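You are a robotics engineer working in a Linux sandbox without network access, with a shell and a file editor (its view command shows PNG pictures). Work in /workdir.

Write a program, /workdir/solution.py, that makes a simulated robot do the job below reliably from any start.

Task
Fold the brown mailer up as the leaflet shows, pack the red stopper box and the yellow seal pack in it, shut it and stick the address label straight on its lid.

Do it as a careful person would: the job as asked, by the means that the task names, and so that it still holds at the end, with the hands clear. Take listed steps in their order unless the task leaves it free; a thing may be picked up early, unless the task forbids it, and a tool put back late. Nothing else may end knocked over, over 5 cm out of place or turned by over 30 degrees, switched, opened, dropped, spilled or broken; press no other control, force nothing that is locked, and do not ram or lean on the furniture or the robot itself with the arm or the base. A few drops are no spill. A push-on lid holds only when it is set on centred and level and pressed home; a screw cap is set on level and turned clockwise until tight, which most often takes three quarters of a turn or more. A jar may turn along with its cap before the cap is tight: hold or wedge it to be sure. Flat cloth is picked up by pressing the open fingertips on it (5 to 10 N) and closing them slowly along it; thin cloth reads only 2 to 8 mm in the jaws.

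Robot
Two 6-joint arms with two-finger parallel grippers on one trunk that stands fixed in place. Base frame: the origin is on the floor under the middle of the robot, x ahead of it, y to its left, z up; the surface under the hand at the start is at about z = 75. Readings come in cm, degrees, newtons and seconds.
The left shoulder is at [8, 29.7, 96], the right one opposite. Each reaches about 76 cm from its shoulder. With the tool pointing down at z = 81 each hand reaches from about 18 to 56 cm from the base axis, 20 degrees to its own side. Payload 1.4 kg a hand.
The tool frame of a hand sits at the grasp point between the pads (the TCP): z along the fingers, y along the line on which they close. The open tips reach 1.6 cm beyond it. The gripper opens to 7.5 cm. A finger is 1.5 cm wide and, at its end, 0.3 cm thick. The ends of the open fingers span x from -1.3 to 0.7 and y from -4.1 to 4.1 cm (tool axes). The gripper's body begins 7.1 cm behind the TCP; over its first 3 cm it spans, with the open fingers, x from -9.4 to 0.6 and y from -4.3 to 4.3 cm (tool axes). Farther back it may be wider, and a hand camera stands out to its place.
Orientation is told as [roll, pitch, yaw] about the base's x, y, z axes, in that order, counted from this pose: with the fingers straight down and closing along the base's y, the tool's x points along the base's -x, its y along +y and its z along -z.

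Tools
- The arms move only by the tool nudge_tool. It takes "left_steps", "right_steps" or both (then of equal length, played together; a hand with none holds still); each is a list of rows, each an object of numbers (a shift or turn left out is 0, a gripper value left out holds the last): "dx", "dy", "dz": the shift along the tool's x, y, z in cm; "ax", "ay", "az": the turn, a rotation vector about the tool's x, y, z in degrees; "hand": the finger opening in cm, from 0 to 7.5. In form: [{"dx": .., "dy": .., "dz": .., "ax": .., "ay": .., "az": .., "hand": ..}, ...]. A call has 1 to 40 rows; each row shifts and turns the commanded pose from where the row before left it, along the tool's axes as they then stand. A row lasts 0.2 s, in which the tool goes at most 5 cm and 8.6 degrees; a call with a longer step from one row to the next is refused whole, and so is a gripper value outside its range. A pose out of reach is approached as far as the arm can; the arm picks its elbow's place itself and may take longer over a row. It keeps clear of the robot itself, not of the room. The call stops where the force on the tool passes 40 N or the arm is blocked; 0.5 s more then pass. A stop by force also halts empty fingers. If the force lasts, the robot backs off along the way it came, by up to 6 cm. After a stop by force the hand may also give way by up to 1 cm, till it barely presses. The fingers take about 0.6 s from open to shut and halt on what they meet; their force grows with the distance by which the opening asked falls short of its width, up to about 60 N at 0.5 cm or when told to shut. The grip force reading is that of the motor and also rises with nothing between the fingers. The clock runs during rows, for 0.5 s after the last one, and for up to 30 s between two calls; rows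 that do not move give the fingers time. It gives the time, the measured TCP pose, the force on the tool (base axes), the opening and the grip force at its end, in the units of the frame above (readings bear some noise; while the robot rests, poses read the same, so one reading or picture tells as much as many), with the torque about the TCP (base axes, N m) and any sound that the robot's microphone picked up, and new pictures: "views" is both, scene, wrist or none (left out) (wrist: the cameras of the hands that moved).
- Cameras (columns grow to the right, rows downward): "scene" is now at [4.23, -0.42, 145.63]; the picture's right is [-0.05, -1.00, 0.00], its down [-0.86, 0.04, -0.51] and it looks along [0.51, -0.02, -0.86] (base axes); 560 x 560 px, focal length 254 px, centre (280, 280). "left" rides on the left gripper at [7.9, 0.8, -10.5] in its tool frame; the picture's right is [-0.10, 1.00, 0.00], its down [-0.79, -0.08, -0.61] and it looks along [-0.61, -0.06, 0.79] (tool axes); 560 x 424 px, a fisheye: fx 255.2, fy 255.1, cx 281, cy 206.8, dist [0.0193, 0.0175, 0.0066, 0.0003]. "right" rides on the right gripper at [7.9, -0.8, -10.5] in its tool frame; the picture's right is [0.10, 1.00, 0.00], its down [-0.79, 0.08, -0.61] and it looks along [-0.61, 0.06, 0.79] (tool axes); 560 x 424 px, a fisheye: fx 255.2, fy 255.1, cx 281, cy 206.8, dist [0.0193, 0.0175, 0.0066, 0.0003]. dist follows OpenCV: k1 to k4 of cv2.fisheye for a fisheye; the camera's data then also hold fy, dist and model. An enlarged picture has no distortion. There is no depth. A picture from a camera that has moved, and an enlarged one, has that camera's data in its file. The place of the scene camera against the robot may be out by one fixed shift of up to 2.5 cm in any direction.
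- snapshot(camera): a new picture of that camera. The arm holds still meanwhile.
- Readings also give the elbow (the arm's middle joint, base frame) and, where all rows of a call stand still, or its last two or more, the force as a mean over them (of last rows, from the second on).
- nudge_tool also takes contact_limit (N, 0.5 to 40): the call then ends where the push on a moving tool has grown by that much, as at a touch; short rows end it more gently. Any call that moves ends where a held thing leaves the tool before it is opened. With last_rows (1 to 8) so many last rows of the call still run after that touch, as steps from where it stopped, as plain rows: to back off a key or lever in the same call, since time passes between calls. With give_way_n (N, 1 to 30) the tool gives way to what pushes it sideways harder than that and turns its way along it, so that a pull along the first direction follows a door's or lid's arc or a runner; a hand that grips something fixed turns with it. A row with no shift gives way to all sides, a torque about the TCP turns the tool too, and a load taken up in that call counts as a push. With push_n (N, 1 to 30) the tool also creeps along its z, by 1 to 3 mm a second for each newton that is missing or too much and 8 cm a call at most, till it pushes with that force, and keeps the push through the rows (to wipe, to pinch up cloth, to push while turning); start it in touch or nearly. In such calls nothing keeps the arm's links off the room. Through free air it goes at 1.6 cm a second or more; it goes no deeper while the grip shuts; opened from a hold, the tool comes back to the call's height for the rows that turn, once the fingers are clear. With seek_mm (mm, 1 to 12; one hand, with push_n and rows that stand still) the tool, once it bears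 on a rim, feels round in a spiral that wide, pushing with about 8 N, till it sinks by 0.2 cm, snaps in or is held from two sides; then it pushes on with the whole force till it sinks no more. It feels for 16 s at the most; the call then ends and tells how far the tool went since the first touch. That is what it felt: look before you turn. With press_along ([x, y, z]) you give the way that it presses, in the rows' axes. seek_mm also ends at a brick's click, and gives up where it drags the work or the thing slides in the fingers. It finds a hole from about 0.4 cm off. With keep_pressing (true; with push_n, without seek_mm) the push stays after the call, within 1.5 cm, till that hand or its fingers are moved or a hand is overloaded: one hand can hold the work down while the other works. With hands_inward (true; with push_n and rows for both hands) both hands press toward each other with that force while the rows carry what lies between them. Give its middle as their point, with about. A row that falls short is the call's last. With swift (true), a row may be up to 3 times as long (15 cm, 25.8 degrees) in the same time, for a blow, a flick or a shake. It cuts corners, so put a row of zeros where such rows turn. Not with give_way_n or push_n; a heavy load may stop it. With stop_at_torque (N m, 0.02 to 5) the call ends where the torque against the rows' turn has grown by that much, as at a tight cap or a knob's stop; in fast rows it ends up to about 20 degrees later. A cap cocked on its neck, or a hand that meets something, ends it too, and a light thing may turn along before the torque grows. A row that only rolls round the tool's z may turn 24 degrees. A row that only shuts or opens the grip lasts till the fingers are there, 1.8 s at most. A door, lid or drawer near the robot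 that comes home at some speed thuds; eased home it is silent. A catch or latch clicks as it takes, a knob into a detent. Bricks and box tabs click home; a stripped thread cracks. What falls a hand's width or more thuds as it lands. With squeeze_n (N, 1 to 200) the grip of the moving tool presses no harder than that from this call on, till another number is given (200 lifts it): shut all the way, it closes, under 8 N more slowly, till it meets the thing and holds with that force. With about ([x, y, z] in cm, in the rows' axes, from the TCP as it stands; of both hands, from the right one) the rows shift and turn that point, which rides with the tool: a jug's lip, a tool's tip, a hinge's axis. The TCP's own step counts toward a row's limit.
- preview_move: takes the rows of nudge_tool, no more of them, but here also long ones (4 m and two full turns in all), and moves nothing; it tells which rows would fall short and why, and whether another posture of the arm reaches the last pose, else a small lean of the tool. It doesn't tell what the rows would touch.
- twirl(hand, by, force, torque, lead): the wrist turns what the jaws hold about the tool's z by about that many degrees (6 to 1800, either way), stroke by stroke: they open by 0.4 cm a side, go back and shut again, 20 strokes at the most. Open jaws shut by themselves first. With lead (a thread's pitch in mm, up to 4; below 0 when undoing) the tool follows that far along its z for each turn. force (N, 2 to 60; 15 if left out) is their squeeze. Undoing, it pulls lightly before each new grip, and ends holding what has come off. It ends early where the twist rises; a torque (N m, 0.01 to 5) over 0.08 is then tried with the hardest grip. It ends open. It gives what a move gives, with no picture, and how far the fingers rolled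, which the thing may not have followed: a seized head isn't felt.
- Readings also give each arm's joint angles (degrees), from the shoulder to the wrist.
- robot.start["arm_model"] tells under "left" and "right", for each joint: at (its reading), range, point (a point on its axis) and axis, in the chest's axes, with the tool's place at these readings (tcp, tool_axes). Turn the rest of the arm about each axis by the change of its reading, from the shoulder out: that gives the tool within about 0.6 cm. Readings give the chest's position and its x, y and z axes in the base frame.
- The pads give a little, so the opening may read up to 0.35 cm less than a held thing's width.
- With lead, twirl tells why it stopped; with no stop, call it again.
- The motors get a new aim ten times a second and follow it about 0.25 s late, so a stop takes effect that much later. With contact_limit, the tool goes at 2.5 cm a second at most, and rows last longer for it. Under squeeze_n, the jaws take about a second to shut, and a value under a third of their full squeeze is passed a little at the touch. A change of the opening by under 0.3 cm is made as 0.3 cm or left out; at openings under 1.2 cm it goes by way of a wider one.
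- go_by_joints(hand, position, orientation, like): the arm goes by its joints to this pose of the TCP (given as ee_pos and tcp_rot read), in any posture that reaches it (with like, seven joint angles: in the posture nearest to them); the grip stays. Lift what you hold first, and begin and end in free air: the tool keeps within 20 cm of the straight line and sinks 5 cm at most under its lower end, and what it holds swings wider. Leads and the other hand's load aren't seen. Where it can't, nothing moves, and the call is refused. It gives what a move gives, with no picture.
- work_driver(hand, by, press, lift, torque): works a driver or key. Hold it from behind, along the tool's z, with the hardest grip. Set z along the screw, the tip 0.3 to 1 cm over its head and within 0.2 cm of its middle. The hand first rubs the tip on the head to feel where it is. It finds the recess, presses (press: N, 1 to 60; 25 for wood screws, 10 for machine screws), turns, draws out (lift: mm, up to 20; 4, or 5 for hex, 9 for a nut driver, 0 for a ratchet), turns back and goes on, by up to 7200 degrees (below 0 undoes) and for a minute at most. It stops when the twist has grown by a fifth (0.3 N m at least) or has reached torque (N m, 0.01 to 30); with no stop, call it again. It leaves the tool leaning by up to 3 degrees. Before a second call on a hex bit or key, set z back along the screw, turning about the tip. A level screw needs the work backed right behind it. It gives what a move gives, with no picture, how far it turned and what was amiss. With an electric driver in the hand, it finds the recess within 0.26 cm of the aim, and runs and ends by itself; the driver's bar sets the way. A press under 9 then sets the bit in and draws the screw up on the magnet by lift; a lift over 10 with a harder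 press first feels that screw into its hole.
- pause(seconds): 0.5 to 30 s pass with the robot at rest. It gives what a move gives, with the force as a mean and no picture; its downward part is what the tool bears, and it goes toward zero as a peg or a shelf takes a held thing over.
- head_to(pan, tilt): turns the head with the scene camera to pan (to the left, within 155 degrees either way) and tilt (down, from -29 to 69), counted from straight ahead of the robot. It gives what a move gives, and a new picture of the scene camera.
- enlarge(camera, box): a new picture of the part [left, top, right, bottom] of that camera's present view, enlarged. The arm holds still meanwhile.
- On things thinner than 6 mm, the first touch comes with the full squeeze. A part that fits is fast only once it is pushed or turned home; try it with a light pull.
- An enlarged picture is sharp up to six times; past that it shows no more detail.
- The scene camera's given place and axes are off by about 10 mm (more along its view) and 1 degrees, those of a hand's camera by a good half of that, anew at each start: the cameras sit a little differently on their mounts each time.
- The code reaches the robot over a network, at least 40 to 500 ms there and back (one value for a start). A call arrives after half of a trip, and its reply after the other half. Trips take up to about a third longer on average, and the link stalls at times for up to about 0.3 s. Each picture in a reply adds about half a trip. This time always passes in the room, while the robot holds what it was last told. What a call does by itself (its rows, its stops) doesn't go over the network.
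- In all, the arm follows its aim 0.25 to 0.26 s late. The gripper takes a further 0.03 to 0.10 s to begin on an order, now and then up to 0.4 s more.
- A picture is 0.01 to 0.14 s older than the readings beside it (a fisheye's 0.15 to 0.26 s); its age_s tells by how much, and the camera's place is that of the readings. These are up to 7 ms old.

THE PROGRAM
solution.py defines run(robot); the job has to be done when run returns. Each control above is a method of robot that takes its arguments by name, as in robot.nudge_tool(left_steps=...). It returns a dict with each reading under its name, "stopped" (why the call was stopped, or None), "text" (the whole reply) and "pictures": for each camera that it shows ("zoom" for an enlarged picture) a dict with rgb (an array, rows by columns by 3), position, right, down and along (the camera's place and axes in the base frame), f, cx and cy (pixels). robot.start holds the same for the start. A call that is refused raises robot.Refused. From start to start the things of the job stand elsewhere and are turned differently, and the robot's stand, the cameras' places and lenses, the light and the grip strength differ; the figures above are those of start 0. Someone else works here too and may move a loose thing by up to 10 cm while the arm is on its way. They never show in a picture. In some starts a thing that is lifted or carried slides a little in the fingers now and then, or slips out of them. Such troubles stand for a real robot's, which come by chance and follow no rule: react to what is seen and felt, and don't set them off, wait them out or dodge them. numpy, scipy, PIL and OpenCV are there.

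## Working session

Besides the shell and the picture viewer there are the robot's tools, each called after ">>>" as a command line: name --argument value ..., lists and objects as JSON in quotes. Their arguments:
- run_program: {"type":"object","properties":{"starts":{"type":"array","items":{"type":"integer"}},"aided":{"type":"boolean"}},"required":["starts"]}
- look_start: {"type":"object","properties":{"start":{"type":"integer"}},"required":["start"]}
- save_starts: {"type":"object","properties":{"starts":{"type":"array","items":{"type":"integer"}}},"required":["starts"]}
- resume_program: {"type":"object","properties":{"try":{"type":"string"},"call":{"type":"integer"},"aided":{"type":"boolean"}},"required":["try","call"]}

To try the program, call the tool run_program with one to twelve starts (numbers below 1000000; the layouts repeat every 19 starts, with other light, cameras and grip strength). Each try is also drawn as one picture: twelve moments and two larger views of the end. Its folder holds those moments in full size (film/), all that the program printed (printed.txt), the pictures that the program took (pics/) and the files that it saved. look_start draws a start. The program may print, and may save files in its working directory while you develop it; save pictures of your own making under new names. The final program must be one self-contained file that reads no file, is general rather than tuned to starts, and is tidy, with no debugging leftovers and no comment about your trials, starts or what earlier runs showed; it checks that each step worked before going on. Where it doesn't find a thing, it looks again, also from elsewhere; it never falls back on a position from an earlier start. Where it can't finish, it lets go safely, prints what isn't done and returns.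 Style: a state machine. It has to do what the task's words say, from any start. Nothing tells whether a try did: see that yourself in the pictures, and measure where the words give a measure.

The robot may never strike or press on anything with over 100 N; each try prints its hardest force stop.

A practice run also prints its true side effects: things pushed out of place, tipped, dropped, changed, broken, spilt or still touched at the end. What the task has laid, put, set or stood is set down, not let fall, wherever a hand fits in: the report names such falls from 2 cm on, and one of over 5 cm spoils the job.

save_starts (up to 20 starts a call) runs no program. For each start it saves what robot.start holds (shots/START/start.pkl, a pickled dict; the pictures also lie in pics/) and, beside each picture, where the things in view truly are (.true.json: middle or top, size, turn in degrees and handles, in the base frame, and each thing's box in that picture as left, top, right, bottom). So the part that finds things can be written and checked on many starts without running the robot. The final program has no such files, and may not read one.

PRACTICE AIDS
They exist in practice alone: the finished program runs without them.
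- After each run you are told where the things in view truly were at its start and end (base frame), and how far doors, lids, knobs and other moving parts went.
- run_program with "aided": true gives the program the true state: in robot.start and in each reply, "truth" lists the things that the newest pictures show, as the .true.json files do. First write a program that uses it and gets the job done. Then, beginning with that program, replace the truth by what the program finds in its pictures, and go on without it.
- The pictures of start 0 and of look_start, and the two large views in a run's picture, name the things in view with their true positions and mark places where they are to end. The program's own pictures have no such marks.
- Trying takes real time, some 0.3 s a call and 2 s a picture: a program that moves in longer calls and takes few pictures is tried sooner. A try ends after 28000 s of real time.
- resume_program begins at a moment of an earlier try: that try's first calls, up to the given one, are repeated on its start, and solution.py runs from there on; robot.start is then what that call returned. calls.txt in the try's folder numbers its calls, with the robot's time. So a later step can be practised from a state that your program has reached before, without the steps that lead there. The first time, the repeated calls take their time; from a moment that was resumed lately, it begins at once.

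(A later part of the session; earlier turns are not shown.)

```bash
cd /workdir/dev; sed -n 1,175p fin/a_core.py
```

```text
"""Fold the mailer, pack it, shut it and label it.

The cameras find the mailer by fitting a model of its hinged panels to their pictures. Each step is a set of strokes
given in the mailer's own axes, made at a place on the table where both arms have room. The state machine is the
class Job at the end of the file. Lengths are in cm, angles in degrees and forces in newtons.
"""
import contextlib
import functools
import itertools
import re
from collections import Counter, namedtuple

import cv2
import numpy as np
from scipy import ndimage
from scipy.optimize import least_squares
from scipy.spatial import cKDTree
from scipy.spatial.distance import cdist
from scipy.spatial.transform import Rotation
from scipy.special import expit


class Trouble(Exception):
    """A step did not go as it should."""


class OutOfReach(Trouble):
    """The robot would not take a hand as far as it was asked to."""


# ---- Poses and kinematics ----

Pose = namedtuple("Pose", "p R opening", defaults=(None,))

SIDE = {"left": 1, "right": -1}
OTHER = {"left": "right", "right": "left"}
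DOWN = np.diag([-1.0, 1.0, -1.0])
EX, EY, EZ = np.eye(3)


def vec(*a):
    return np.array(a, float)


def unit(v):
    return np.asarray(v, float) / np.linalg.norm(v)


def turn(axis, degrees):
    return cv2.Rodrigues(np.asarray(axis, float) * np.radians(degrees))[0]


def rotvec(R):
    return Rotation.from_matrix(R).as_rotvec(degrees=True)


def from_rotvec(v):
    return Rotation.from_rotvec(v, degrees=True).as_matrix()


def from_rpy(rpy):
    return Rotation.from_euler("xyz", rpy, degrees=True).as_matrix() @ DOWN


def heading(v):
    return np.degrees(np.arctan2(v[1], v[0]))


def wrap(a):
    return (a + 180.0) % 360.0 - 180.0


def axes(z, x):
    """Tool axes with the fingers along z and the tool's x as near to x as can be."""
    z = unit(z)
    x = unit(np.asarray(x, float) - z * np.dot(x, z))
    return np.column_stack([x, np.cross(z, x), z])


JOINT_LOW = vec(-148, -88, 2, -88, 2, -118)
JOINT_HIGH = vec(76, 118, 175, 88, 178, 118)  # the trunk stops the first joint long before its limit


def joints_for(hand, p, R, skew=0):
    """Joint angles (less skew) that put the TCP at p with axes R, and the least room (degrees) to a limit."""
    s = SIDE[hand]
    w = p - 16.63 * R[:, 2] - 4.4 * R[:, 0] - vec(6, 30 * s, 96)
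    az = np.arctan2(w[1], w[0])
    radial, lateral = vec(np.cos(az), np.sin(az), 0), vec(-np.sin(az), np.cos(az), 0)
    z = R[:, 2]
    q6 = np.arccos(np.clip(-s * z @ lateral, -1, 1))
    pitch = np.arctan2(z @ radial, z[2]) % (2 * np.pi)
    x0 = radial * np.cos(pitch) - EZ * np.sin(pitch)
    q7 = s * np.arctan2(-np.cross(x0, R[:, 0]) @ z, x0 @ R[:, 0])
    r, h = w @ radial - 2 - 7.4 * np.sin(pitch), w[2] - 7.4 * np.cos(pitch)
    upper, fore, bend = 26.4, np.hypot(24.5, 6), np.arctan2(6, 24.5)
    d = np.hypot(r, h)
    c = (d * d - upper ** 2 - fore ** 2) / (2 * upper * fore)
    elbow = np.arccos(np.clip(c, -1, 1))
    q2 = np.arctan2(r, h) - np.arctan2(fore * np.sin(elbow), upper + fore * np.cos(elbow))
    q4 = elbow + bend
    q = np.degrees([-s * az, q2, q4, pitch - q2 - q4, q6, q7]) - skew
    room = min((q - JOINT_LOW).min(), (JOINT_HIGH - q).min(), (upper + fore - d) * 10)
    return q, room


def chain(hand, q):
    """Points on and axes of the six joints, and the TCP's place and axes."""
    s = SIDE[hand]
    steps = (vec(6, 30 * s, 96), vec(2, 0, 0), vec(0, 0, 26.4), vec(-6, 0, 24.5), vec(0, 0, 7.4), vec(0, 0, 0))
    hinges = (-s * EZ, EY, EY, EY, -s * EX, EY)
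    p, R, points, dirs = np.zeros(3), np.eye(3), [], []
    for step, hinge, angle in zip(steps, hinges, q):
        p = p + R @ step
        points.append(p)
        dirs.append(R @ hinge)
        R = R @ turn(hinge, angle)
    return np.array(points), np.array(dirs), p + R @ vec(4.4, -16.63 * s, 0), R @ axes(-s * EY, EX)


def bent(hand, pose, turns):
    """Where the hand comes from pose if the arm's joints turn on by so many degrees."""
    q = joints_for(hand, pose.p, pose.R)[0]
    (p0, R0), (p1, R1) = chain(hand, q)[2:], chain(hand, q + turns)[2:]
    return Pose(pose.p + p1 - p0, R1 @ R0.T @ pose.R, pose.opening)


STIFFNESS = vec(80, 80, 80, 10, 10, 10)


def pushing(hand, pose, force, point):
    """The pose to ask for, so that the soft arm stands at pose and pushes with force at point."""
    points, dirs = chain(hand, joints_for(hand, pose.p, pose.R)[0])[:2]
    return bent(hand, pose, np.degrees(np.cross(dirs, (point - points) / 100) @ force / STIFFNESS))


def swung(pose, centre, T):
    return Pose(centre + T @ (pose.p - centre), T @ pose.R, pose.opening)


def shifted(pose, shift):
    return pose._replace(p=pose.p + shift)


def opened(pose, opening):
    return pose._replace(opening=opening)


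def backed(pose, distance):
    return shifted(pose, -distance * pose.R[:, 2])


def apart(a, b):
    """The distance and the angle between two poses."""
    return vec(np.linalg.norm(b.p - a.p), np.linalg.norm(rotvec(a.R.T @ b.R)))


def blend(a, b, shift_share, turn_share):
    return Pose(a.p + shift_share * (b.p - a.p), a.R @ from_rotvec(turn_share * rotvec(a.R.T @ b.R)), b.opening)


# ---- The shapes of the mailer and of the robot ----

TABLE = 75.0
DECK = (13.5, 84.0)
CARD = 0.25
TIP = vec(0, 0, 1.6)


def rectangle(u0, u1, v0, v1):
    return [(u0, v0), (u1, v0), (u1, v1), (u0, v1)]


def cut_out():
    """The blank's panels: parent, a point on the crease, its axis and the outline (u to the lid, v to the left)."""
```

```bash
cd /workdir/runs; awk '/== shut_lid/{f=1} f' 047_start962/log.txt | cut -c1-210 | head -90; grep -h PEEK 047_*/log.txt | cut -c1-150 | head -30
```

```text
399 == shut_lid 1 t 949.40
400   look 0.76 [42.3,7.8,1.4] lid -0 tuck flap 2 left lid wing 0 right lid wing -1
401    . l t959 tip [47.3,23.3,95.9] F [-4.8,0.2,-1.8] o 7.06
402    . r t963 tip [47.7,-7.8,95.2] F [0.4,0.5,0.2] o 7.02
403   look 0.78 [42.3,7.8,1.3]
404    . l t966 tip [48.6,20.6,90.7] F [-2.9,0.4,-1.0] o 7.06
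404    . r t966 tip [48.8,-5.1,90.1] F [-1.2,-0.3,0.2] o 7.02
405    . l t968 tip [48.0,20.2,90.5] F [1.5,0.7,0.5] o 0.22
405    . r t968 tip [48.2,-5.0,89.8] F [5.1,1.5,0.5] o 0.22
406    . l t973 tip [44.9,15.8,90.7] F [-1.5,0.3,1.6] o 0.22
406    . r t973 tip [45.2,-1.2,89.7] F [4.6,1.8,1.9] o 0.22
407    . l t978 tip [39.4,15.7,85.4] F [-0.6,0.8,3.9] o 0.22
407    . r t978 tip [41.3,-1.0,83.3] F [-1.2,-1.7,3.7] o 0.22
408    . r t979 tip [41.3,-1.0,83.2] F [0.4,0.8,5.5] o 0.22
409    . l t980 tip [39.5,15.9,85.5] F [-1.0,-0.1,2.3] o 0.22
410    . l t981 tip [39.4,16.0,85.3] F [0.2,-0.9,-0.7] o 1.51
411    . l t984 tip [34.3,15.4,86.6] F [1.9,-0.8,-1.3] o 1.51
412    . l t986 tip [37.1,20.7,89.8] F [-1.1,-0.3,-2.0] o 1.51
413   T M [43.1,7.9,75.2] 0.0 0; red st [43.5,11.0,76.8] -180.0 0; yellow [43.2,4.4,76.2] 1.0 0; Rwing 92; Lwing 88; lid 48; tuck -11
413   look 0.59 [42.9,7.9,-0.2] lid 53
414    . l t993 tip [43.7,9.7,87.9] F [4.0,0.6,0.1] o 0.00
415    . l t995 tip [43.6,9.8,87.7] F [0.9,0.1,3.5] o 0.00
416    . r t996 tip [41.3,-1.1,83.3] F [-1.4,-1.9,1.0] o 0.22
417    . r t998 tip [41.3,-1.2,83.2] F [-1.7,-1.7,-0.4] o 1.51
418    . r t1000 tip [36.2,-0.9,84.5] F [1.4,1.1,-0.8] o 1.51
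419    . r t1001 tip [38.9,-5.7,87.4] F [0.5,0.9,1.2] o 1.51
420    . l t1004 tip [42.4,9.9,85.4] F [1.4,-0.4,3.2] o 0.00
420 lid short -1.38 4
421    . l t1007 tip [45.5,9.7,90.0] F [-4.4,0.8,-0.5] o 0.00
422   T M [42.9,7.9,75.1] 0.0 0; red st [43.4,11.0,76.7] -180.0 0; yellow [43.0,4.3,76.2] 1.0 0; lid 45; tuck -1; Rwing 88; bwall 91
422   look 0.72 [42.7,7.8,0.4] lid 54
423    . l t1010 tip [51.8,8.2,85.6] F [-4.8,0.8,0.1] o 0.00
424    . l t1012 tip [51.9,8.0,80.8] F [-1.2,-0.1,1.0] o 0.00
425    . l t1014 tip [50.2,8.3,79.0] F [4.2,-0.4,0.6] o 0.00
426   T M [42.8,7.9,75.1] 1.0 0; red st [43.2,11.0,76.7] -179.0 0; yellow [42.9,4.4,76.2] 2.0 0
426   look 0.73 [42.5,7.9,0.7]
427    . r t1021 tip [37.0,4.4,90.8] F [-0.5,0.0,1.0] o 4.00
428    . r t1023 tip [37.1,4.6,90.9] F [-0.2,-1.4,-0.3] o 0.00
428 TROUBLE the right hand has no hold on the card 
429    . r t1024 tip [37.1,4.6,90.8] F [-0.5,-0.4,-0.4] o 0.00
430    . l t1026 tip [50.3,8.5,79.0] F [-3.2,0.9,1.4] o 0.00
431    . r t1028 tip [33.4,3.2,97.2] F [0.6,1.2,-0.7] o 0.00
432    . l t1031 tip [50.1,12.2,86.0] F [-0.9,-0.6,-0.6] o 0.00
433    . r t1037 tip [22.2,-39.2,98.4] F [1.3,-0.5,0.1] o 0.00
434    . l t1041 tip [22.4,40.5,98.6] F [0.9,-0.3,0.9] o 0.00
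434 == shut_lid 2 t 1041.30
435   T M [42.6,7.9,75.1] 1.0 0; red st [43.1,11.1,76.7] -179.0 0; yellow [42.8,4.4,76.2] 2.0 0; fwall 90
435   look 0.70 [42.4,7.9,1.2] lid 52 tuck flap 94 left lid wing 89 right lid wing 86
436    . l t1048 tip [51.4,8.4,85.5] F [-1.6,0.6,1.2] o 0.00
437    . l t1050 tip [51.7,8.1,80.8] F [-3.9,0.4,0.3] o 0.00
438    . l t1052 tip [49.9,8.5,79.1] F [2.3,0.5,3.1] o 0.00
439   T M [42.5,7.9,75.1] 1.0 0; red st [42.9,11.1,76.7] -179.0 0; yellow [42.7,4.4,76.2] 2.0 0
439   look 0.78 [42.3,7.9,1.4]
440    . r t1060 tip [36.3,6.4,86.8] F [-5.3,-4.6,4.4] o 5.65
441    . l t1063 tip [51.4,10.1,78.1] F [1.8,5.9,0.4] o 0.00
441    . r t1063 tip [38.1,6.5,86.3] F [-12.2,-5.6,9.0] o 5.69
441 lag 48.00 [3.5,-0.0,0.5] [1.6,0.0,1.4]
442    . r t1065 tip [38.3,6.4,86.3] F [-14.1,-8.3,7.8] o 5.69
442 lag 48.00 [3.2,-0.0,0.5] [3.2,0.0,2.7]
443    . r t1067 tip [39.8,5.9,86.8] F [-13.3,-7.6,5.4] o 5.69
443 lag 48.00 [1.7,-0.0,0.2] [4.8,0.0,2.7]
444    . r t1068 tip [40.1,5.7,86.9] F [-18.1,-11.5,6.0] o 5.72
444 lag 48.00 [1.4,-0.0,0.1] [6.3,0.0,2.7]
445    . r t1070 tip [41.8,5.0,87.5] F [-12.7,-8.6,5.5] o 5.69
445 TROUBLE the tuck flap did not go under the lid 
446    . r t1072 tip [41.0,4.6,87.6] F [-1.3,-1.4,3.6] o 5.62
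447    . l t1074 tip [52.7,10.8,78.6] F [4.2,1.0,-1.4] o 0.00
448    . r t1076 tip [41.5,4.7,87.7] F [-0.8,-1.9,2.0] o 7.49
449    . r t1079 tip [39.2,3.2,95.3] F [-0.5,-0.1,-1.4] o 7.49
450    . l t1082 tip [52.0,14.2,85.7] F [3.8,-0.3,-0.7] o 0.00
451    . r t1088 tip [22.3,-39.3,98.6] F [1.5,0.1,2.0] o 0.00
452    . l t1092 tip [22.2,40.5,98.6] F [0.5,-0.2,0.6] o 0.00
452 == shut_lid 3 t 1091.70
453   T M [43.9,13.0,75.1] -14.0 0; red st [44.9,15.6,76.7] 167.0 0; yellow [43.1,8.9,76.2] -11.0 0; tuck 2; lid 52
453   look 0.65 [43.7,13.0,-13.3] lid 70 tuck flap 80 left lid wing -2 right lid wing 94
453 TROUBLE the tuck flap is outside the front wall 
453 == shut_lid 4 t 1091.70
454   look 0.65 [43.7,13.0,-13.4] lid 70 tuck flap 81 left lid wing -5 right lid wing 95
454 TROUBLE the tuck flap is outside the front wall 
236 PEEK yellow seal pack [71.4,26.0,-42.5] [71.2,25.6,-42.5]
239 PEEK red stopper box [52.2,33.5,2.5] [51.8,33.1,4.1]
223 PEEK yellow seal pack [61.3,30.2,22.5] [61.2,29.6,23.4]
228 PEEK red stopper box [48.8,37.9,-15.0] [48.9,37.0,-15.0]
250 PEEK yellow seal pack [50.9,33.7,-36.6] [50.9,32.6,-35.0]
255 PEEK red stopper box [34.0,33.9,25.0] [34.4,32.9,25.9]
397 PEEK yellow seal pack [52.6,33.2,45.0] [52.6,32.8,44.1]
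402 PEEK red stopper box None [21.0,22.4,-78.1]
246 PEEK yellow seal pack [63.0,30.3,32.5] [63.4,29.9,34.1]
251 PEEK red stopper box [47.4,35.1,-34.1] [47.8,34.7,-32.5]
345 PEEK yellow seal pack [65.6,28.9,-42.5] [65.0,28.9,-42.5]
350 PEEK red stopper box [49.1,32.6,-80.9] [48.8,32.3,-80.6]
255 PEEK yellow seal pack None [24.0,37.8,-60.0]
260 PEEK red stopper box [43.2,41.5,-3.4] [43.2,40.6,-4.1]
247 PEEK yellow seal pack [53.6,33.4,43.4] [53.1,32.9,44.1]
252 PEEK red stopper box [35.5,36.6,12.5] [35.3,35.8,12.5]
255 PEEK yellow seal pack [49.0,47.2,20.0] [48.6,46.6,21.6]
260 PEEK red stopper box None [24.1,45.6,-31.6]
248 PEEK yellow seal pack [65.9,36.2,-29.1] [66.2,35.8,-27.5]
253 PEEK red stopper box [47.3,35.3,-12.5] [47.8,34.6,-12.5]
262 PEEK yellow seal pack [74.5,18.8,-45.0] [74.6,18.2,-45.0]
267 PEEK red stopper box [53.5,34.1,7.5] [53.5,33.5,5.0]
```

```bash
cd /workdir/dev; cat fin/b_shape.py; cat /tmp/v1.py; cat /tmp/w2.py
```

```text
# ---- Fitting the mailer's shape to a picture ----

NAMES = list(PANELS)


def creases_to(name):
    """The creases that lie between the base and a panel."""
    return creases_to(PANELS[name][0]) + [name] if name != "base" else []


def panel_map(scale=10):
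    """Which panel lies at each place of the flat blank."""
    labels = np.full((80 * scale, 80 * scale), -1, np.int8)
    for i, name in enumerate(NAMES):
        cv2.fillPoly(labels, [np.round((PANELS[name][3][:, 1::-1] + 40) * scale).astype(np.int32)], i)
    return labels


def rim_samples(step=0.6):
    """Points along the panels' outlines: the panel, the place, and the directions along and out of the rim."""
    rows = []
    for i, name in enumerate(NAMES):
        outline = PANELS[name][3]
        for a, b in zip(outline, np.roll(outline, -1, 0)):
            along = unit(b - a)
            out = np.cross(along, EZ) * np.sign(np.cross(along, EZ) @ (a - outline.mean(0)))
            count = max(1, round(np.linalg.norm(b - a) / step))
            rows += [np.r_[i, a + (b - a) * (k + 0.5) / count, along, out] for k in range(count)]
    rows = np.array(rows)
    return rows[:, 0].astype(int), rows[:, 1:4], rows[:, 4:7], rows[:, 7:]


PANEL_MAP = panel_map()
RIM = rim_samples()


class View:
    """A picture, with the camera's place put right."""

    def __init__(self, picture, fix, arms=None, tint=None):
        R, shift = fix
        self.picture, self.arms = picture, arms
        self.position = R @ np.array(picture["position"]) + shift
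        self.axes = R @ np.column_stack([picture["right"], picture["down"], picture["along"]])
        self.f, self.centre = picture["f"], vec(picture["cx"] - 0.5, picture["cy"] - 0.5)
        self.logs = np.log(cv2.GaussianBlur(picture["rgb"].astype(np.float32), (0, 0), 0.8) + 6)
        self.light, hues = self.logs.mean(2), -np.diff(self.logs)
        self.tint = self.tint_of(hues) if tint is None else tint
        self.hues = hues - self.tint[0]
        self.brown = self.hues.sum(2) / self.tint[1]

    def tint_of(self, hues):
        """The hue of the gray table, and how much warmer the card is."""
        hues = self.sample(hues, ground((25, -25), (65, 32), 0.5)).reshape(-1, 2)
        warm = hues.sum(1)
        card = warm > np.percentile(warm, 10) + 0.35
        gray = np.median(hues[~card], 0)
        return gray, np.median(warm[card]) - gray.sum() if card.any() else 0.55

    def scale(self, point):
        """Pixels to the cm at a point."""
        return self.f / ((point - self.position) @ self.axes[:, 2])

    def project(self, points):
        local = (np.asarray(points, float) - self.position) @ self.axes
        if self.picture.get("model") != "fisheye":
            return local[..., :2] / local[..., 2:] * self.f + self.centre
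        off_axis = np.linalg.norm(local[..., :2], axis=-1, keepdims=True) + 1e-9
        angle = np.arctan2(off_axis, local[..., 2:])
        angle *= np.polyval([*self.picture["dist"][::-1], 1], angle ** 2)
        return local[..., :2] / off_axis * angle * self.f + self.centre

    def sample(self, image, points):
        pixels = self.project(points).astype(np.float32)
        return cv2.remap(image, pixels[..., 0], pixels[..., 1], cv2.INTER_LINEAR, borderMode=cv2.BORDER_REPLICATE)

    def shows(self, points):
        """Which points lie in the picture and are not hidden by the arms."""
        pixels = self.project(points)
        inside = ((pixels > 4) & (pixels < np.array(self.light.shape[::-1]) - 5)).all(1)
        inside &= points[:, 0] > DECK[0] + 2.5 + (DECK[1] - points[:, 2]) / 7
        inside &= np.linalg.norm(pixels - self.centre, axis=1) < 1.05 * self.f if "dist" in self.picture else True
        centres, radii = self.arms[0] - self.position, self.arms[1]
        rays = points - self.position
        far = np.linalg.norm(rays, axis=1, keepdims=True)
        depth = rays / far @ centres.T
        hidden = ((centres ** 2).sum(1) - depth ** 2 < radii ** 2) & (depth < far + 1) & (depth > radii + 3)
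        return inside & ~hidden.any(1)


class Shape:
    """The mailer in the room: the place and axes of its base and the angle of each crease."""

    def __init__(self, origin, M, angles):
        self.origin, self.M, self.angles = origin, M, dict(angles)
        placed = placements(origin, M, angles)
        self.R = np.array([placed[name][0] for name in NAMES])
        self.t = np.array([placed[name][1] for name in NAMES])

    def bent(self, changes):
        return Shape(self.origin, self.M, {**self.angles, **changes})

    def first_hit(self, eye, points):
        """The first panel on the line of sight to each point (or -1), and how far before the point it lies."""
        start = np.einsum("kji,kj->ki", self.R, eye - self.t)[:, None]
        rays = (points - eye) @ self.R
        share = -start[..., 2] / np.where(np.abs(rays[..., 2]) < 1e-6, 1e-6, rays[..., 2])
        cells = np.clip((start[..., :2] + rays[..., :2] * share[..., None] + 40) * 10 + 0.5, 0, 799).astype(int)
        hit = PANEL_MAP[cells[..., 0], cells[..., 1]] == np.arange(len(NAMES))[:, None]
        hit &= share > 0
        share = np.where(hit, share, 9)
        before = (1 - share.min(0)) * np.linalg.norm(points - eye, axis=1)
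        return np.where(hit.any(0), share.argmin(0), -1), before

    def edges(self, view):
        """The rim points that the picture should show: panel, place, direction across, and if on the outline."""
        panel = RIM[0]
        points, along, out = (np.einsum("nij,nj->ni", self.R[panel], x) for x in RIM[1:])
        points, normal = points + self.t[panel], self.R[panel, :, 2]
        across = np.cross(points - view.position, along)
        size = np.linalg.norm(across, axis=1, keepdims=True)
        across *= np.where((across * out).sum(1, keepdims=True) < 0, -1, 1) / size
        next_to, cover = self.first_hit(view.position, points + across * 0.1)
        beside, gap = self.first_hit(view.position, points + across * 0.45)
        outline = beside < 0
        level = (np.abs((self.R[beside, :, 2] * normal).sum(1)) > 0.9) & (np.abs(gap) < 0.6)
        spread = size[:, 0] / np.linalg.norm(points - view.position, axis=1)
        keep = np.where(outline, next_to < 0, ~level & (cover < 0.5) & (gap < 0.5) & bool(self.angles))
        keep &= (np.arange(len(points)) * 0.618 % 1 < spread) & view.shows(points)
        points = points + across * (outline * np.abs((across * normal).sum(1)) * CARD / 2)[:, None]
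        return panel[keep], points[keep], across[keep], outline[keep]

    def levers(self, panel, points, creases):
        """How the points move with a shift (cm) and a turn (degrees) of the whole, and with each crease."""
        moves = [np.broadcast_to(axis, points.shape) for axis in np.eye(3)]
        moves += [np.radians(np.cross(axis, points - self.origin)) for axis in np.eye(3)]
        for name in creases:
            i, (_, point, axis, _) = NAMES.index(name), PANELS[name]
            rides = np.array([name in creases_to(other) for other in NAMES])[panel, None]
            moves.append(rides * np.radians(np.cross(self.R[i] @ axis, points - self.R[i] @ point - self.t[i])))
        return np.stack(moves, 1)


def evidence(view, points, across, outline, reach):
    """Offsets across the expected edges, and how much the picture looks like such an edge at each."""
    offsets = np.arange(-reach - 0.1, reach + 0.11, 0.05)
    line = points[:, None] + across[:, None] * offsets[:, None]
    brown, light = np.clip(view.sample(view.brown, line), 0, 1.1), view.sample(view.light, line)
    step = np.clip((brown[:, :-4] - brown[:, 4:]) / 0.5, 0, 1.3) * np.clip(brown[:, :-4] / 0.5, 0, 1)
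    shade = np.tanh(np.abs(light[:, :-4] - light[:, 4:]) / 0.25)
    shade *= np.clip(np.minimum(brown[:, :-4], brown[:, 4:]) / 0.3 - 1, 0, 1)
    return offsets[2:-2], np.where(outline[:, None], step, 0.7 * shade)


def support(view, shape, slack=0.15):
    """The sum over the expected edge points of how well the picture meets them, and their number."""
    panel, *edge = shape.edges(view)
    if not len(panel):
        return 0, 0
    return np.minimum(evidence(view, *edge, slack)[1].max(1), 1).sum(), len(panel)


def refine(view, shape, doubt, loose, widths=(0.6, 0.4, 0.25, 0.15, 0.1)):
    """Pull the shape onto the picture's edges.

    doubt tells how far the base may be shifted and turned, loose how far each crease may be off.
    """
    prior = 1 / np.square(np.r_[doubt, list(loose.values())] + 1e-4)
    moved = np.zeros(len(prior))
    for width in widths:
        panel, points, across, outline = shape.edges(view)
        if len(panel) < 8:
            break
        J = np.einsum("nkj,nj->nk", shape.levers(panel, points, loose), across)
        offsets, met = evidence(view, points, across, outline, 0.2 + 2.5 * width)
        step = np.zeros(len(prior))
        for _ in range(6):
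            pull = met ** 3 * np.exp(-0.5 * ((offsets - (J @ step)[:, None]) / width) ** 2)
            total = pull.sum(1) + 1e-9
            weight = total / (total + 0.8) / (0.25 + width) ** 2
            known = J.T * weight @ J + np.diag(prior)
            step = np.linalg.solve(known, J.T @ (weight * (pull @ offsets) / total) - prior * moved)
        moved += step
        angles = {name: shape.angles.get(name, 0) + change for name, change in zip(loose, step[6:])}
        shape = Shape(shape.origin + step[:3], from_rotvec(step[3:6]) @ shape.M, {**shape.angles, **angles})
    return shape


def locate(view, shape, reach, turns):
    """The shift along the table and the turn at which the shape's outline covers the most brown card."""
    cell = 0.5
    half = 36 + reach
    grid = ground(shape.origin[:2] - half, shape.origin[:2] + half, cell)
    brown = view.sample(view.brown, grid)
    field = np.clip(brown * 2.5 - 1.25, -1, 1) * view.shows(grid.reshape(-1, 3)).reshape(brown.shape)
    best, size = (-np.inf, shape), round(72 / cell)
    for angle in turns:
        turned = Shape(shape.origin, turn(EZ, angle) @ shape.M, shape.angles)
        mask = np.zeros((size, size), np.uint8)
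        for name, R, t in zip(NAMES, turned.R, turned.t):
            rays = PANELS[name][3] @ R.T + t - view.position
            shadow = view.position + rays * (TABLE - view.position[2]) / rays[:, 2:] - shape.origin
            cv2.fillPoly(mask, [np.round((shadow[:, 1::-1] + 36) / cell * 8).astype(np.int32)], 1, shift=3)
        template = 2.0 * mask - cv2.dilate(mask, np.ones((11, 11), np.uint8))
        score = cv2.matchTemplate(field.astype(np.float32), template.astype(np.float32), cv2.TM_CCORR)
        shift = vec(*np.unravel_index(score.argmax(), score.shape)) * cell - reach
        worth = score.max() / np.abs(template).sum()
        if worth > best[0]:
            best = worth, Shape(shape.origin + vec(*shift, 0), turned.M, shape.angles)
    return best


def agreement(view, shape):
    met, count = support(view, shape)
    return met - 0.3 * count


def share_met(view, shape):
    met, count = support(view, shape)
    return met / max(count, 30)


def fit(view, shape, ranges, reach=5):
    """The shape that suits the picture best: near the given one, with some creases free within ranges."""
    steady = {name: 1.5 for name, angle in shape.angles.items() if abs(angle) > 8}
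    on_table = (1.5, 1.5, 0, 0, 0, 4)
    unsure = {**steady, **{name: (high - low) / 4 for name, (low, high) in ranges.items()}}
    starts = (shape, locate(view, shape, reach, range(-3 * reach, 3 * reach + 1, 3))[1])
    results = []
    for guess in starts:
        if results and np.linalg.norm(guess.origin - results[0].origin) < 0.5:
            break
        placed = refine(view, guess, on_table, unsure)
        guess = Shape(placed.origin, placed.M, shape.angles)
        for name, (low, high) in list(ranges.items()) * min(2, len(ranges)):
            trials = [guess.bent({name: angle}) for angle in np.arange(low, high + 1, 2.5)]
            guess = max(trials, key=lambda s: agreement(view, s) - abs(s.angles[name] - shape.angles.get(name, 0)) / 20)
        results.append(refine(view, guess, on_table, {**steady, **dict.fromkeys(ranges, 4)}, (0.25, 0.15, 0.1)))
    return max(results, key=lambda result: agreement(view, result))
import pickle,sys,cv2,numpy as np
ims=[]
for a in sys.argv[1:]:
    run,c=a.split(':');L=pickle.load(open('/workdir/runs/045_start%s/log.pkl'%run if len(run)<5 else '/workdir/runs/%s/log.pkl'%run,'rb'))
    for p in L[int(c)-1][2]['pictures'].values():
        im=p['rgb'];ims.append(cv2.resize(im,(int(im.shape[1]*420/im.shape[0]),420)))
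rows=[np.hstack(ims[i:i+3]) for i in range(0,len(ims),3)];w=max(r.shape[1] for r in rows)
cv2.imwrite('/tmp/v.png',np.vstack([np.pad(r,((0,0),(0,w-r.shape[1]),(0,0))) for r in rows])[...,::-1])
import sys,glob,re,pickle,numpy as np,collections
S=collections.defaultdict(list);P=collections.defaultdict(list)
for d in sorted(glob.glob('/workdir/runs/04[56]_start*')+[g for a in sys.argv[1:] for g in glob.glob('/workdir/runs/%s_start*'%a)]):
    try: L=pickle.load(open(d+'/log.pkl','rb'))
    except Exception: continue
    st=None;k=0
    for l in open(d+'/log.txt'):
        m=re.match(r'(\d+) == (\w+)',l)
        if m: st=m[2];k=0
        m=re.match(r'(\d+)   look ([\d.]+) (\[.*?\])(.*)',l)
        if m:
            k+=1;T={t['name'].replace('brown mailer','').strip():t for t in L[int(m[1])-1][2].get('truth',[])}
            if '' in T:
                p=eval(m[3]);t=T[''];P[st].append((p[0]-t['centre'][0],p[1]-t['centre'][1],(p[2]-t['yaw']-90+180)%360-180,float(m[2]),d[-3:]+':'+m[1]))
            names=re.findall(r' ([a-z ]+) (-?\d+)',m[4])
            for n,v in names:
                if n in T and 'now' in T[n]: S[st,'+'.join(x[0].replace('left ','').replace('right ','')[:7] for x in names)[:22],k==1,n.replace('left ','').replace('right ','')].append((int(v)-T[n]['now'],d[-3:]+':'+m[1]))
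for k,v in S.items():
    e=np.array([x[0] for x in v]);w=sorted(v,key=lambda x:-abs(x[0]))[:3]
    print(k,len(e),'m %.1f sd %.1f'%(e.mean(),e.std()),[(round(a),b) for a,b in w if abs(a)>5])
for k,v in P.items():
    e=np.array([x[:4] for x in v]);print(k,len(e),e.mean(0).round(1),e.std(0).round(1),abs(e[:,:3]).max(0).round(1),e[:,3].min())
```

```bash
cd /workdir/dev; python /tmp/v1.py 047_start962:413 047_start962:422 047_start962:435 047_start962:453; python /tmp/w2.py 047 | tail -30
```

```text
('roll_left_side', 'back wa+outer w+wall t', True, 'outer wall') 61 m 0.5 sd 0.8 []
('roll_left_side', 'back wa+outer w+wall t', True, 'wall top') 63 m 3.7 sd 4.3 [(20, '584:175'), (12, '764:210'), (12, '958:214')]
('roll_left_side', 'back wa+outer w+wall t', True, 'inner wall') 51 m -0.2 sd 4.0 [(14, '583:204'), (12, '777:237'), (8, '763:240')]
('roll_left_side', 'back wa', False, 'back wall') 93 m 0.4 sd 1.8 []
('roll_left_side', 'outer w', False, 'outer wall') 32 m 1.8 sd 2.0 []
('roll_left_side', 'wall to+inner w', False, 'wall top') 32 m -12.5 sd 10.6 [(-50, '584:201'), (-49, '578:202'), (-28, '775:202')]
('roll_left_side', 'wall to+inner w', False, 'inner wall') 32 m 9.5 sd 17.0 [(45, '574:190'), (44, '764:193'), (42, '762:205')]
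('roll_right_side', 'outer w+wall to+inner ', True, 'outer wall') 23 m -0.1 sd 0.8 []
('roll_right_side', 'outer w+wall to+inner ', True, 'wall top') 31 m 0.8 sd 1.0 []
('roll_right_side', 'outer w+wall to+inner ', True, 'inner wall') 31 m -0.4 sd 0.8 []
('roll_right_side', 'outer w', False, 'outer wall') 31 m 2.3 sd 0.6 []
('roll_right_side', 'wall to+inner w', False, 'wall top') 31 m -14.0 sd 8.6 [(-41, '763:255'), (-34, '767:231'), (-21, '965:233')]
('roll_right_side', 'wall to+inner w', False, 'inner wall') 31 m 35.7 sd 21.9 [(87, '958:229'), (62, '762:247'), (62, '586:229')]
('shut_lid', 'lid+tuck fl+lid win+li', True, 'lid') 57 m 1.0 sd 3.5 [(18, '962:453'), (18, '962:454'), (7, '962:435')]
('shut_lid', 'lid+tuck fl+lid win+li', True, 'tuck flap') 62 m 3.2 sd 18.4 [(95, '962:435'), (80, '962:454'), (78, '962:453')]
('shut_lid', 'lid+tuck fl+lid win+li', True, 'lid wing') 65 m -10.6 sd 17.3 [(-93, '962:454'), (-90, '962:453'), (-24, '582:433')]
('shut_lid', 'lid', False, 'lid') 78 m 0.4 sd 2.3 [(9, '962:422'), (-8, '778:334'), (-7, '767:324')]
('shut_lid', 'lid+tuck fl', False, 'lid') 57 m 1.2 sd 0.9 []
('shut_lid', 'lid+tuck fl', False, 'tuck flap') 57 m -2.5 sd 6.3 [(19, '575:329'), (19, '775:336'), (18, '761:323')]
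('stick_label', 'lid', True, 'lid') 56 m -0.1 sd 0.1 []
('roll_left_side', 'back wa+outer w+wall t', True, 'back wall') 3 m -18.9 sd 0.5 [(-20, '574:206'), (-19, '574:202'), (-19, '574:204')]
survey 36 [ 0.4  0.  -0.1  0.8] [1.1 0.9 0.5 0.1] [2.4 2.1 1. ] 0.66
fold_back_ears 402 [-0.1 -0.1 -0.6  0.8] [0.7 0.8 7.5 0.1] [ 7.6  8.8 86.9] 0.08
raise_front_wall 239 [-0.1 -0.   0.   0.8] [0.1 0.1 0.4 0.1] [0.5 0.3 1.2] 0.56
fold_front_ears 309 [-0.1 -0.   0.   0.8] [0.1 0.1 0.4 0. ] [0.4 0.3 1.2] 0.6
roll_left_side 289 [-0.1  0.2  0.3  0.7] [0.3 2.2 2.7 0.1] [ 2.3 21.2 26.1] 0.05
roll_right_side 219 [-0.1 -0.   0.1  0.7] [0.1 0.1 0.5 0. ] [0.4 0.5 1.7] 0.58
pack 186 [-0.1 -0.1  0.1  0.8] [0.1 0.1 0.3 0. ] [0.4 0.4 1. ] 0.73
shut_lid 238 [-0.1 -0.1  0.   0.8] [0.1 0.1 0.4 0. ] [0.4 0.4 1.2] 0.59
stick_label 84 [-0.1 -0.   0.   0.8] [0.1 0.1 0.4 0. ] [0.3 0.3 1.1] 0.83
```

View /tmp/v.png

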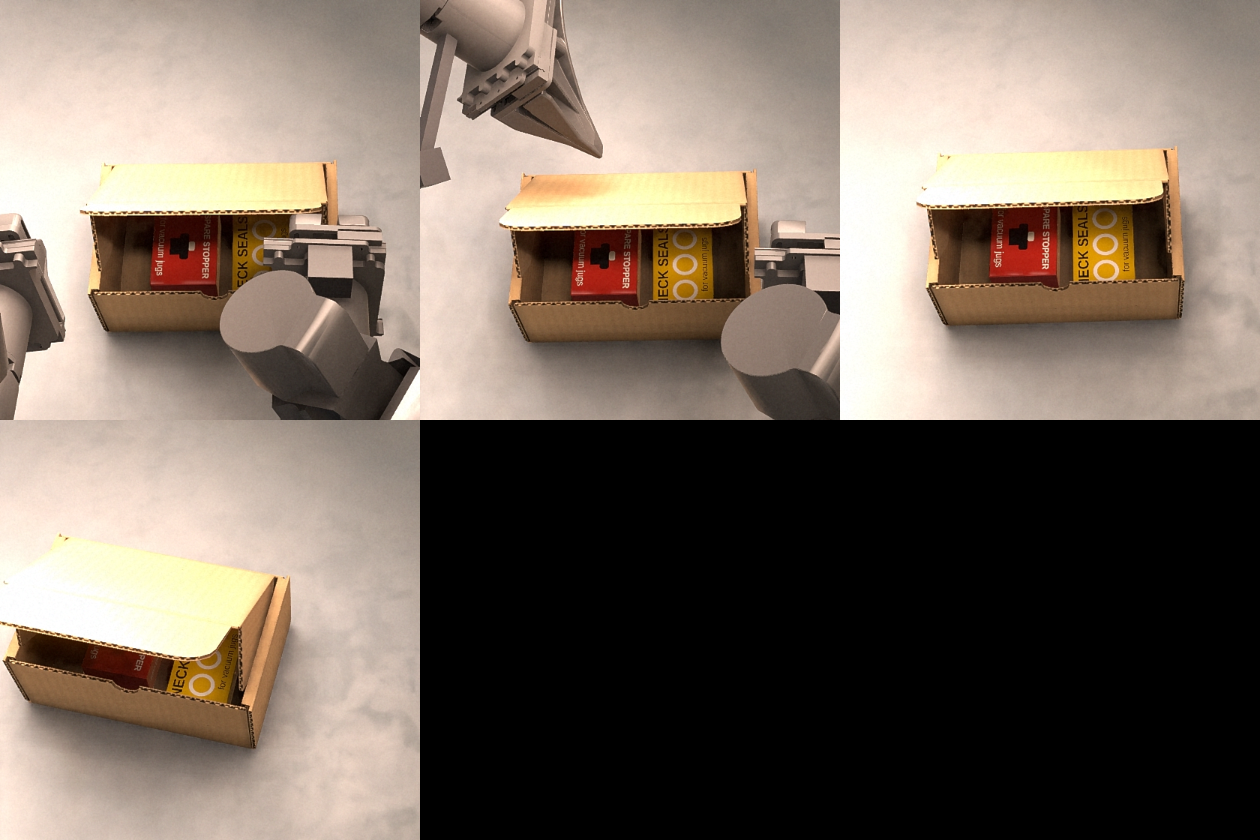

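```bash
cd /workdir/dev; grep -n "class Eyes" -A75 fin/e_eyes.py; cat fin/z_dev.py fin/z_run.py; cat rp.py | head -50
```

```text
180:class Eyes:
181-    """The cameras, and how to find the things of the job in their pictures."""
182-
183-    def __init__(self, arms):
184-        self.arms, self.fix, self.tint, self.overview = arms, UNFIXED, None, None
185-        self.gaze, self.hand_cameras = GAZES[0], {}
186-
187-    def view(self, picture):
188-        return View(picture, self.fix, self.arms.cover(), self.tint)
189-
190-    def wide(self, gaze=None):
191-        pan, tilt = gaze or self.gaze
192-        picture = self.arms.call("head_to", pan=pan, tilt=tilt)["pictures"]["scene"]
193-        if self.tint is None:
194-            self.tint = View(picture, self.fix).tint
195-        self.overview = self.view(picture)
196-        return self.overview
197-
198-    def search(self, finder, *arguments):
199-        """Try a finder on a new wide picture and, if need be, with the head turned elsewhere."""
200-        for gaze in dict.fromkeys((self.gaze, *GAZES)):
201-            self.wide(gaze)
202-            found = finder(*arguments)
203-            if found is not None:
204-                break
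205-        if gaze != self.gaze:
206-            self.wide()
207-        return found
208-
209-    def close(self, point, size):
210-        """An enlarged picture, size cm wide, round a point."""
211-        half = min(round(size / 2 * self.overview.scale(point)), 279)
212-        left, top = (int(x) for x in np.clip(self.overview.project(point) - half, 0, 559 - 2 * half))
213-        reply = self.arms.call("enlarge", camera="scene", box=[left, top, left + 2 * half, top + 2 * half])
214-        return self.view(reply["pictures"]["zoom"])
215-
216-    def correct(self, T, start, end):
217-        """Put the camera right, so that what it showed at start it shows at end, turned by T."""
218-        R, shift = self.fix
219-        self.fix = T @ R, T @ (shift - start) + end
220-        self.overview = View(self.overview.picture, self.fix, self.overview.arms, self.tint)
221-
222-    def find_blank(self):
223-        """The flat blank. Its size and flatness also tell the camera's height and tilt."""
224-        worth, shape = locate(self.overview, Shape(vec(38, 2, TABLE), np.eye(3), {}), 20, range(-180, 180, 5))
225-        if worth < 0.25:
226-            return None
227-        view = self.close(shape.origin + 8 * shape.M[:, 0], 68)
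228-        shape = refine(view, shape, (3, 3, 2, 1, 1, 4), {}, (1.0, 0.6, 0.4, 0.25, 0.15, 0.1))
229-        note("blank", worth, share_met(view, shape), shape.origin, rotvec(shape.M))
230-        if share_met(view, shape) < 0.3:
231-            return None
232-        T = from_rotvec(np.degrees(np.cross(shape.M[:, 2], EZ)))
233-        origin = (view.position + T @ (shape.origin - view.position)) * vec(1, 1, 0) + EZ * TABLE
234-        self.correct(T, shape.origin, origin)
235-        return Shape(origin, turn(EZ, heading(T @ shape.M[:, 0])), {})
236-
237-    def sight(self, hand, blank):
238-        """What a hand's camera tells over the flat blank: how the hand is truly turned and shifted."""
239-        pose = self.arms.reading(hand)
240-        view = View(self.arms.call("snapshot", camera=hand)["pictures"][hand], UNFIXED, self.arms.cover())
241-        shapes = [blank, locate(view, blank, 6, range(-9, 10, 3))[1]]
242-        shapes = [refine(view, s, (2, 2, 1, 4, 4, 4), {}, (1.5, 1.2, 1, 0.8, 0.6, 0.4, 0.25)) for s in shapes]
243-        shapes = [refine(view, s, (2, 2, 2, 4, 4, 4), {}, (0.25, 0.15, 0.1, 0.1)) for s in shapes]
244-        shape = max(shapes, key=lambda s: agreement(view, s))
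245-        T = blank.M @ shape.M.T
246-        note("sight", hand, share_met(view, shape), rotvec(T), T @ (pose.p - shape.origin) + blank.origin - pose.p)
247-        if share_met(view, shape) < 0.35 or np.linalg.norm(rotvec(T)) > 12:
248-            return None
249-        seen = T @ (view.position - shape.origin)
250-        return Sighting(pose, view.position, T, seen, fingertip_seen(view, pose), view.tint)
251-
252-    def calibrate(self, sightings, blank):
253-        """Put the hands' readings and the cameras right, so that they agree. Gives the shift and turn of the scene."""
254-        def split(x):
255-            return {hand: Errors(*np.split(part, (6, 9, 12))) for hand, part in zip(SIDE, np.split(x[3:], 2))}
import pickle as _pickle, time as _time
_LOG = []
def note(*a):
    def f(x):
        if isinstance(x, (float, np.floating)): return '%.2f' % x
        if isinstance(x, np.ndarray): return str(np.round(x, 1).tolist()).replace(' ', '')
        return str(x)
    print(len(_LOG), *map(f, a), file=open('log.txt', 'a'))
class Logged:
    def __init__(s, robot):
        s.robot = robot; s.start = robot.start; s.Refused = robot.Refused; s.last = dict(robot.start); s.said = {}
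    def __getattr__(s, name):
        def call(**k):
            r = getattr(s.robot, name)(**k); s.last.update(r)
            keep = {a: b for a, b in s.last.items() if a not in ('text', 'arm_model', 'heard', 'pictures', 'truth') and 'reach' not in a}
            keep.update({a: b for a, b in r.items() if a != 'text'})
            _LOG.append((name, k, keep))
            for a, b in r.items():
                if (a in ('heard', 'stopped') and b) or 'out of reach' in a: note('  !!', a, str(b)[:170])
            if name == 'preview_move': note('  preview', r['text'][-150:].replace('\n', ' '))
            for h in SIDE:
                if h + '_steps' in k and name == 'nudge_tool':
                    p, R = vec(*r[h + '_ee_pos']), from_rpy(r[h + '_tcp_rot'])
                    note('   .', h[0], 't%.0f' % r['time'], 'tip', p + R @ TIP, 'F', vec(*r[h + '_ft_force']), 'o', r[h + '_opening'])
            if name == 'enlarge':
                out = []
                for t in [t for t in r.get('truth', []) if 'centre' in t]:
                    n = t['name'].replace('brown mailer', '').strip().replace('left ', 'L').replace('right ', 'R').replace('front ', 'f').replace('back ', 'b').replace(' wall', '').replace('lid wing', 'wing').replace(' flap', '')
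                    v = round(t['now']) if 'now' in t else '%s %s %s' % (str(t['centre']).replace(' ', ''), t['yaw'] + (90 if n in ('', 'address label') else 0), t['tilt'])
                    if s.said.get(n, 0) != v: out.append('%s %s' % (n[:6] or 'M', v))
                    s.said[n] = v
                if out: note('  T', '; '.join(out))
            return r
        return call
def save_log(): _pickle.dump(_LOG, open('log.pkl', 'wb'))
_CFG = dict(stop=None, troubles=4, resume=None, until=1500)
#CFG
class _Halt(Exception): pass
_STATES, _note, _JOB = {}, note, []
def _snap(j):
    a, e = j.arms, j.eyes
    return dict(shape=j.shape and (j.shape.origin, j.shape.M, dict(j.shape.angles)), room=j.room and (j.room.outline, j.room.fixed), zone=j.zone,
                items={n: tuple(i) for n, i in j.items.items()}, stations=dict(j.stations), moved=set(j.moved), latched=set(j.latched), label=j.label and tuple(j.label),
                skew=dict(a.skew), offset=dict(a.offset), told={h: tuple(p) for h, p in a.told.items()}, unsure=set(a.unsure), fix=e.fix, tint=e.tint, gaze=e.gaze, hc={h: (tuple(x), t) for h, (x, t) in e.hand_cameras.items()},
                now={k: v for k, v in a.now.items() if k not in ('pictures', 'truth', 'text')})
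def _restore(j, d):
    a, e = j.arms, j.eyes
    j.shape = Shape(*d['shape']); j.room = Room(a, *d['room']); j.zone = d['zone']; j.items = {n: Item(*i) for n, i in d['items'].items()}
    j.stations, j.moved, j.latched = d['stations'], d['moved'], d['latched']; j.label = d['label'] and Held(*d['label']); a.skew, a.offset, a.unsure = d['skew'], d['offset'], d['unsure']
    a.told = {h: Pose(*p) for h, p in d['told'].items()}; e.fix, e.tint, e.gaze = d['fix'], d['tint'], d['gaze']; a.now.update(d['now']); e.hand_cameras = {h: (Errors(*x), t) for h, (x, t) in d['hc'].items()}
def note(*a):
    _note(*a)
    if a[0] == '==':
        _STATES[len(_LOG)] = a[1], _snap(_JOB[0]); _pickle.dump(_STATES, open('states.pkl', 'wb'))
        if a[1] == _CFG['stop'] or a[4] > _CFG['until']: raise _Halt
    if a[0] == 'TROUBLE':
        _CFG['troubles'] -= 1
        if _CFG['troubles'] <= 0: raise _Halt
def run(robot):
    robot = Logged(robot); keep = None
    if _CFG['resume']:
        name, keep = _pickle.load(open('/workdir/runs/%s/states.pkl' % _CFG['resume'][0], 'rb'))[_CFG['resume'][1]]
        robot.start = {**keep['now'], **robot.start}; robot.last = dict(robot.start)
    job = Job(robot); _JOB.append(job)
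    if keep:
        _restore(job, keep); job.eyes.wide()
        def survey(): return getattr(job, name)
        job.survey = survey
    try: job.run()
    except _Halt: pass
    finally: save_log()
_note2 = note
def note(*a):
    _note2(*a)
    if a[:3] == ('==', 'pack', 1) and _CFG.get('peek'):
        for n in SIZES:
            r = _JOB[0].peek(n); _note('PEEK', n, r and r.place, _JOB[0].items[n].place)
# replay a logged run's survey offline: python rp.py RUN...
import sys,pickle,time,traceback;sys.path.insert(0,'/workdir/dev')
from build import source
_src=source(['fin/%s.py'%f for f in 'a_core b_shape c_arms d_plan e_eyes f_moves g_job'.split()]);open('/tmp/all.py','w').write(_src);exec(compile(_src,'/tmp/all.py','exec'))
def fmt(a): return ' '.join('%.2f'%x if isinstance(x,(float,np.floating)) else str(np.round(x,1).tolist()).replace(' ','') if isinstance(x,np.ndarray) else str(x) for x in a)
SHOW=('stations','TROUBLE','item','label','calibrated')
def note(*a):
    if a[0] in SHOW: print('    ',fmt(a)[:150])
class Replay:
    class Refused(Exception): pass
    def __init__(s,L,i=0): s.L=L;s.i=i;s.start=dict(L[max(i-1,0)][2])
    def __getattr__(s,name):
        def call(**k):
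            if name in('nudge_tool','go_by_joints'):
                j=s.i
                while j<len(s.L) and s.L[j][0] in('nudge_tool','go_by_joints'): j+=1
                s.i=j;return {**s.L[j-1][2],'stopped':None}
            for j in range(s.i,len(s.L)):
                n,a,r=s.L[j]
                if n==name and (n!='enlarge' or abs(np.array(a['box'])-k['box']).max()<14) and (n=='enlarge' or a==k):
                    if j<s.i+3: s.i=j+1
                    return r
            if name=='enlarge':
                p=dict([r for n,a,r in s.L[:s.i] if n=='head_to'][-1]['pictures']['scene']);l,t,r,b=k['box'];q=560/(r-l);print('     (upscaled)')
                p.update(rgb=cv2.resize(p['rgb'][t:b,l:r],(560,560),interpolation=cv2.INTER_CUBIC),f=p['f']*q,cx=(p['cx']-l)*q,cy=(p['cy']-t)*q);return dict(pictures=dict(zoom=p))
            return [r for n,a,r in s.L[:s.i] if n==name][-1]
        return call
def survey(run):
    L=pickle.load(open('/workdir/runs/%s/log.pkl'%run,'rb'));J=Job(Replay(L));J.park()
    try: J.survey()
    except Trouble as t: print('     TROUBLE',t)
    return J,L
if __name__=='__main__':
    ROOMS=pickle.load(open('/workdir/dev/rooms.pkl','rb'))
    for run in sys.argv[1:]:
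        print(run);t=time.time();J,L=survey(run);print('     %.0fs'%(time.time()-t))
        if J.room: ROOMS[int(run.split('start')[1])%19]=(J.room.outline,J.room.fixed)
    pickle.dump(ROOMS,open('/workdir/dev/rooms.pkl','wb'))
```

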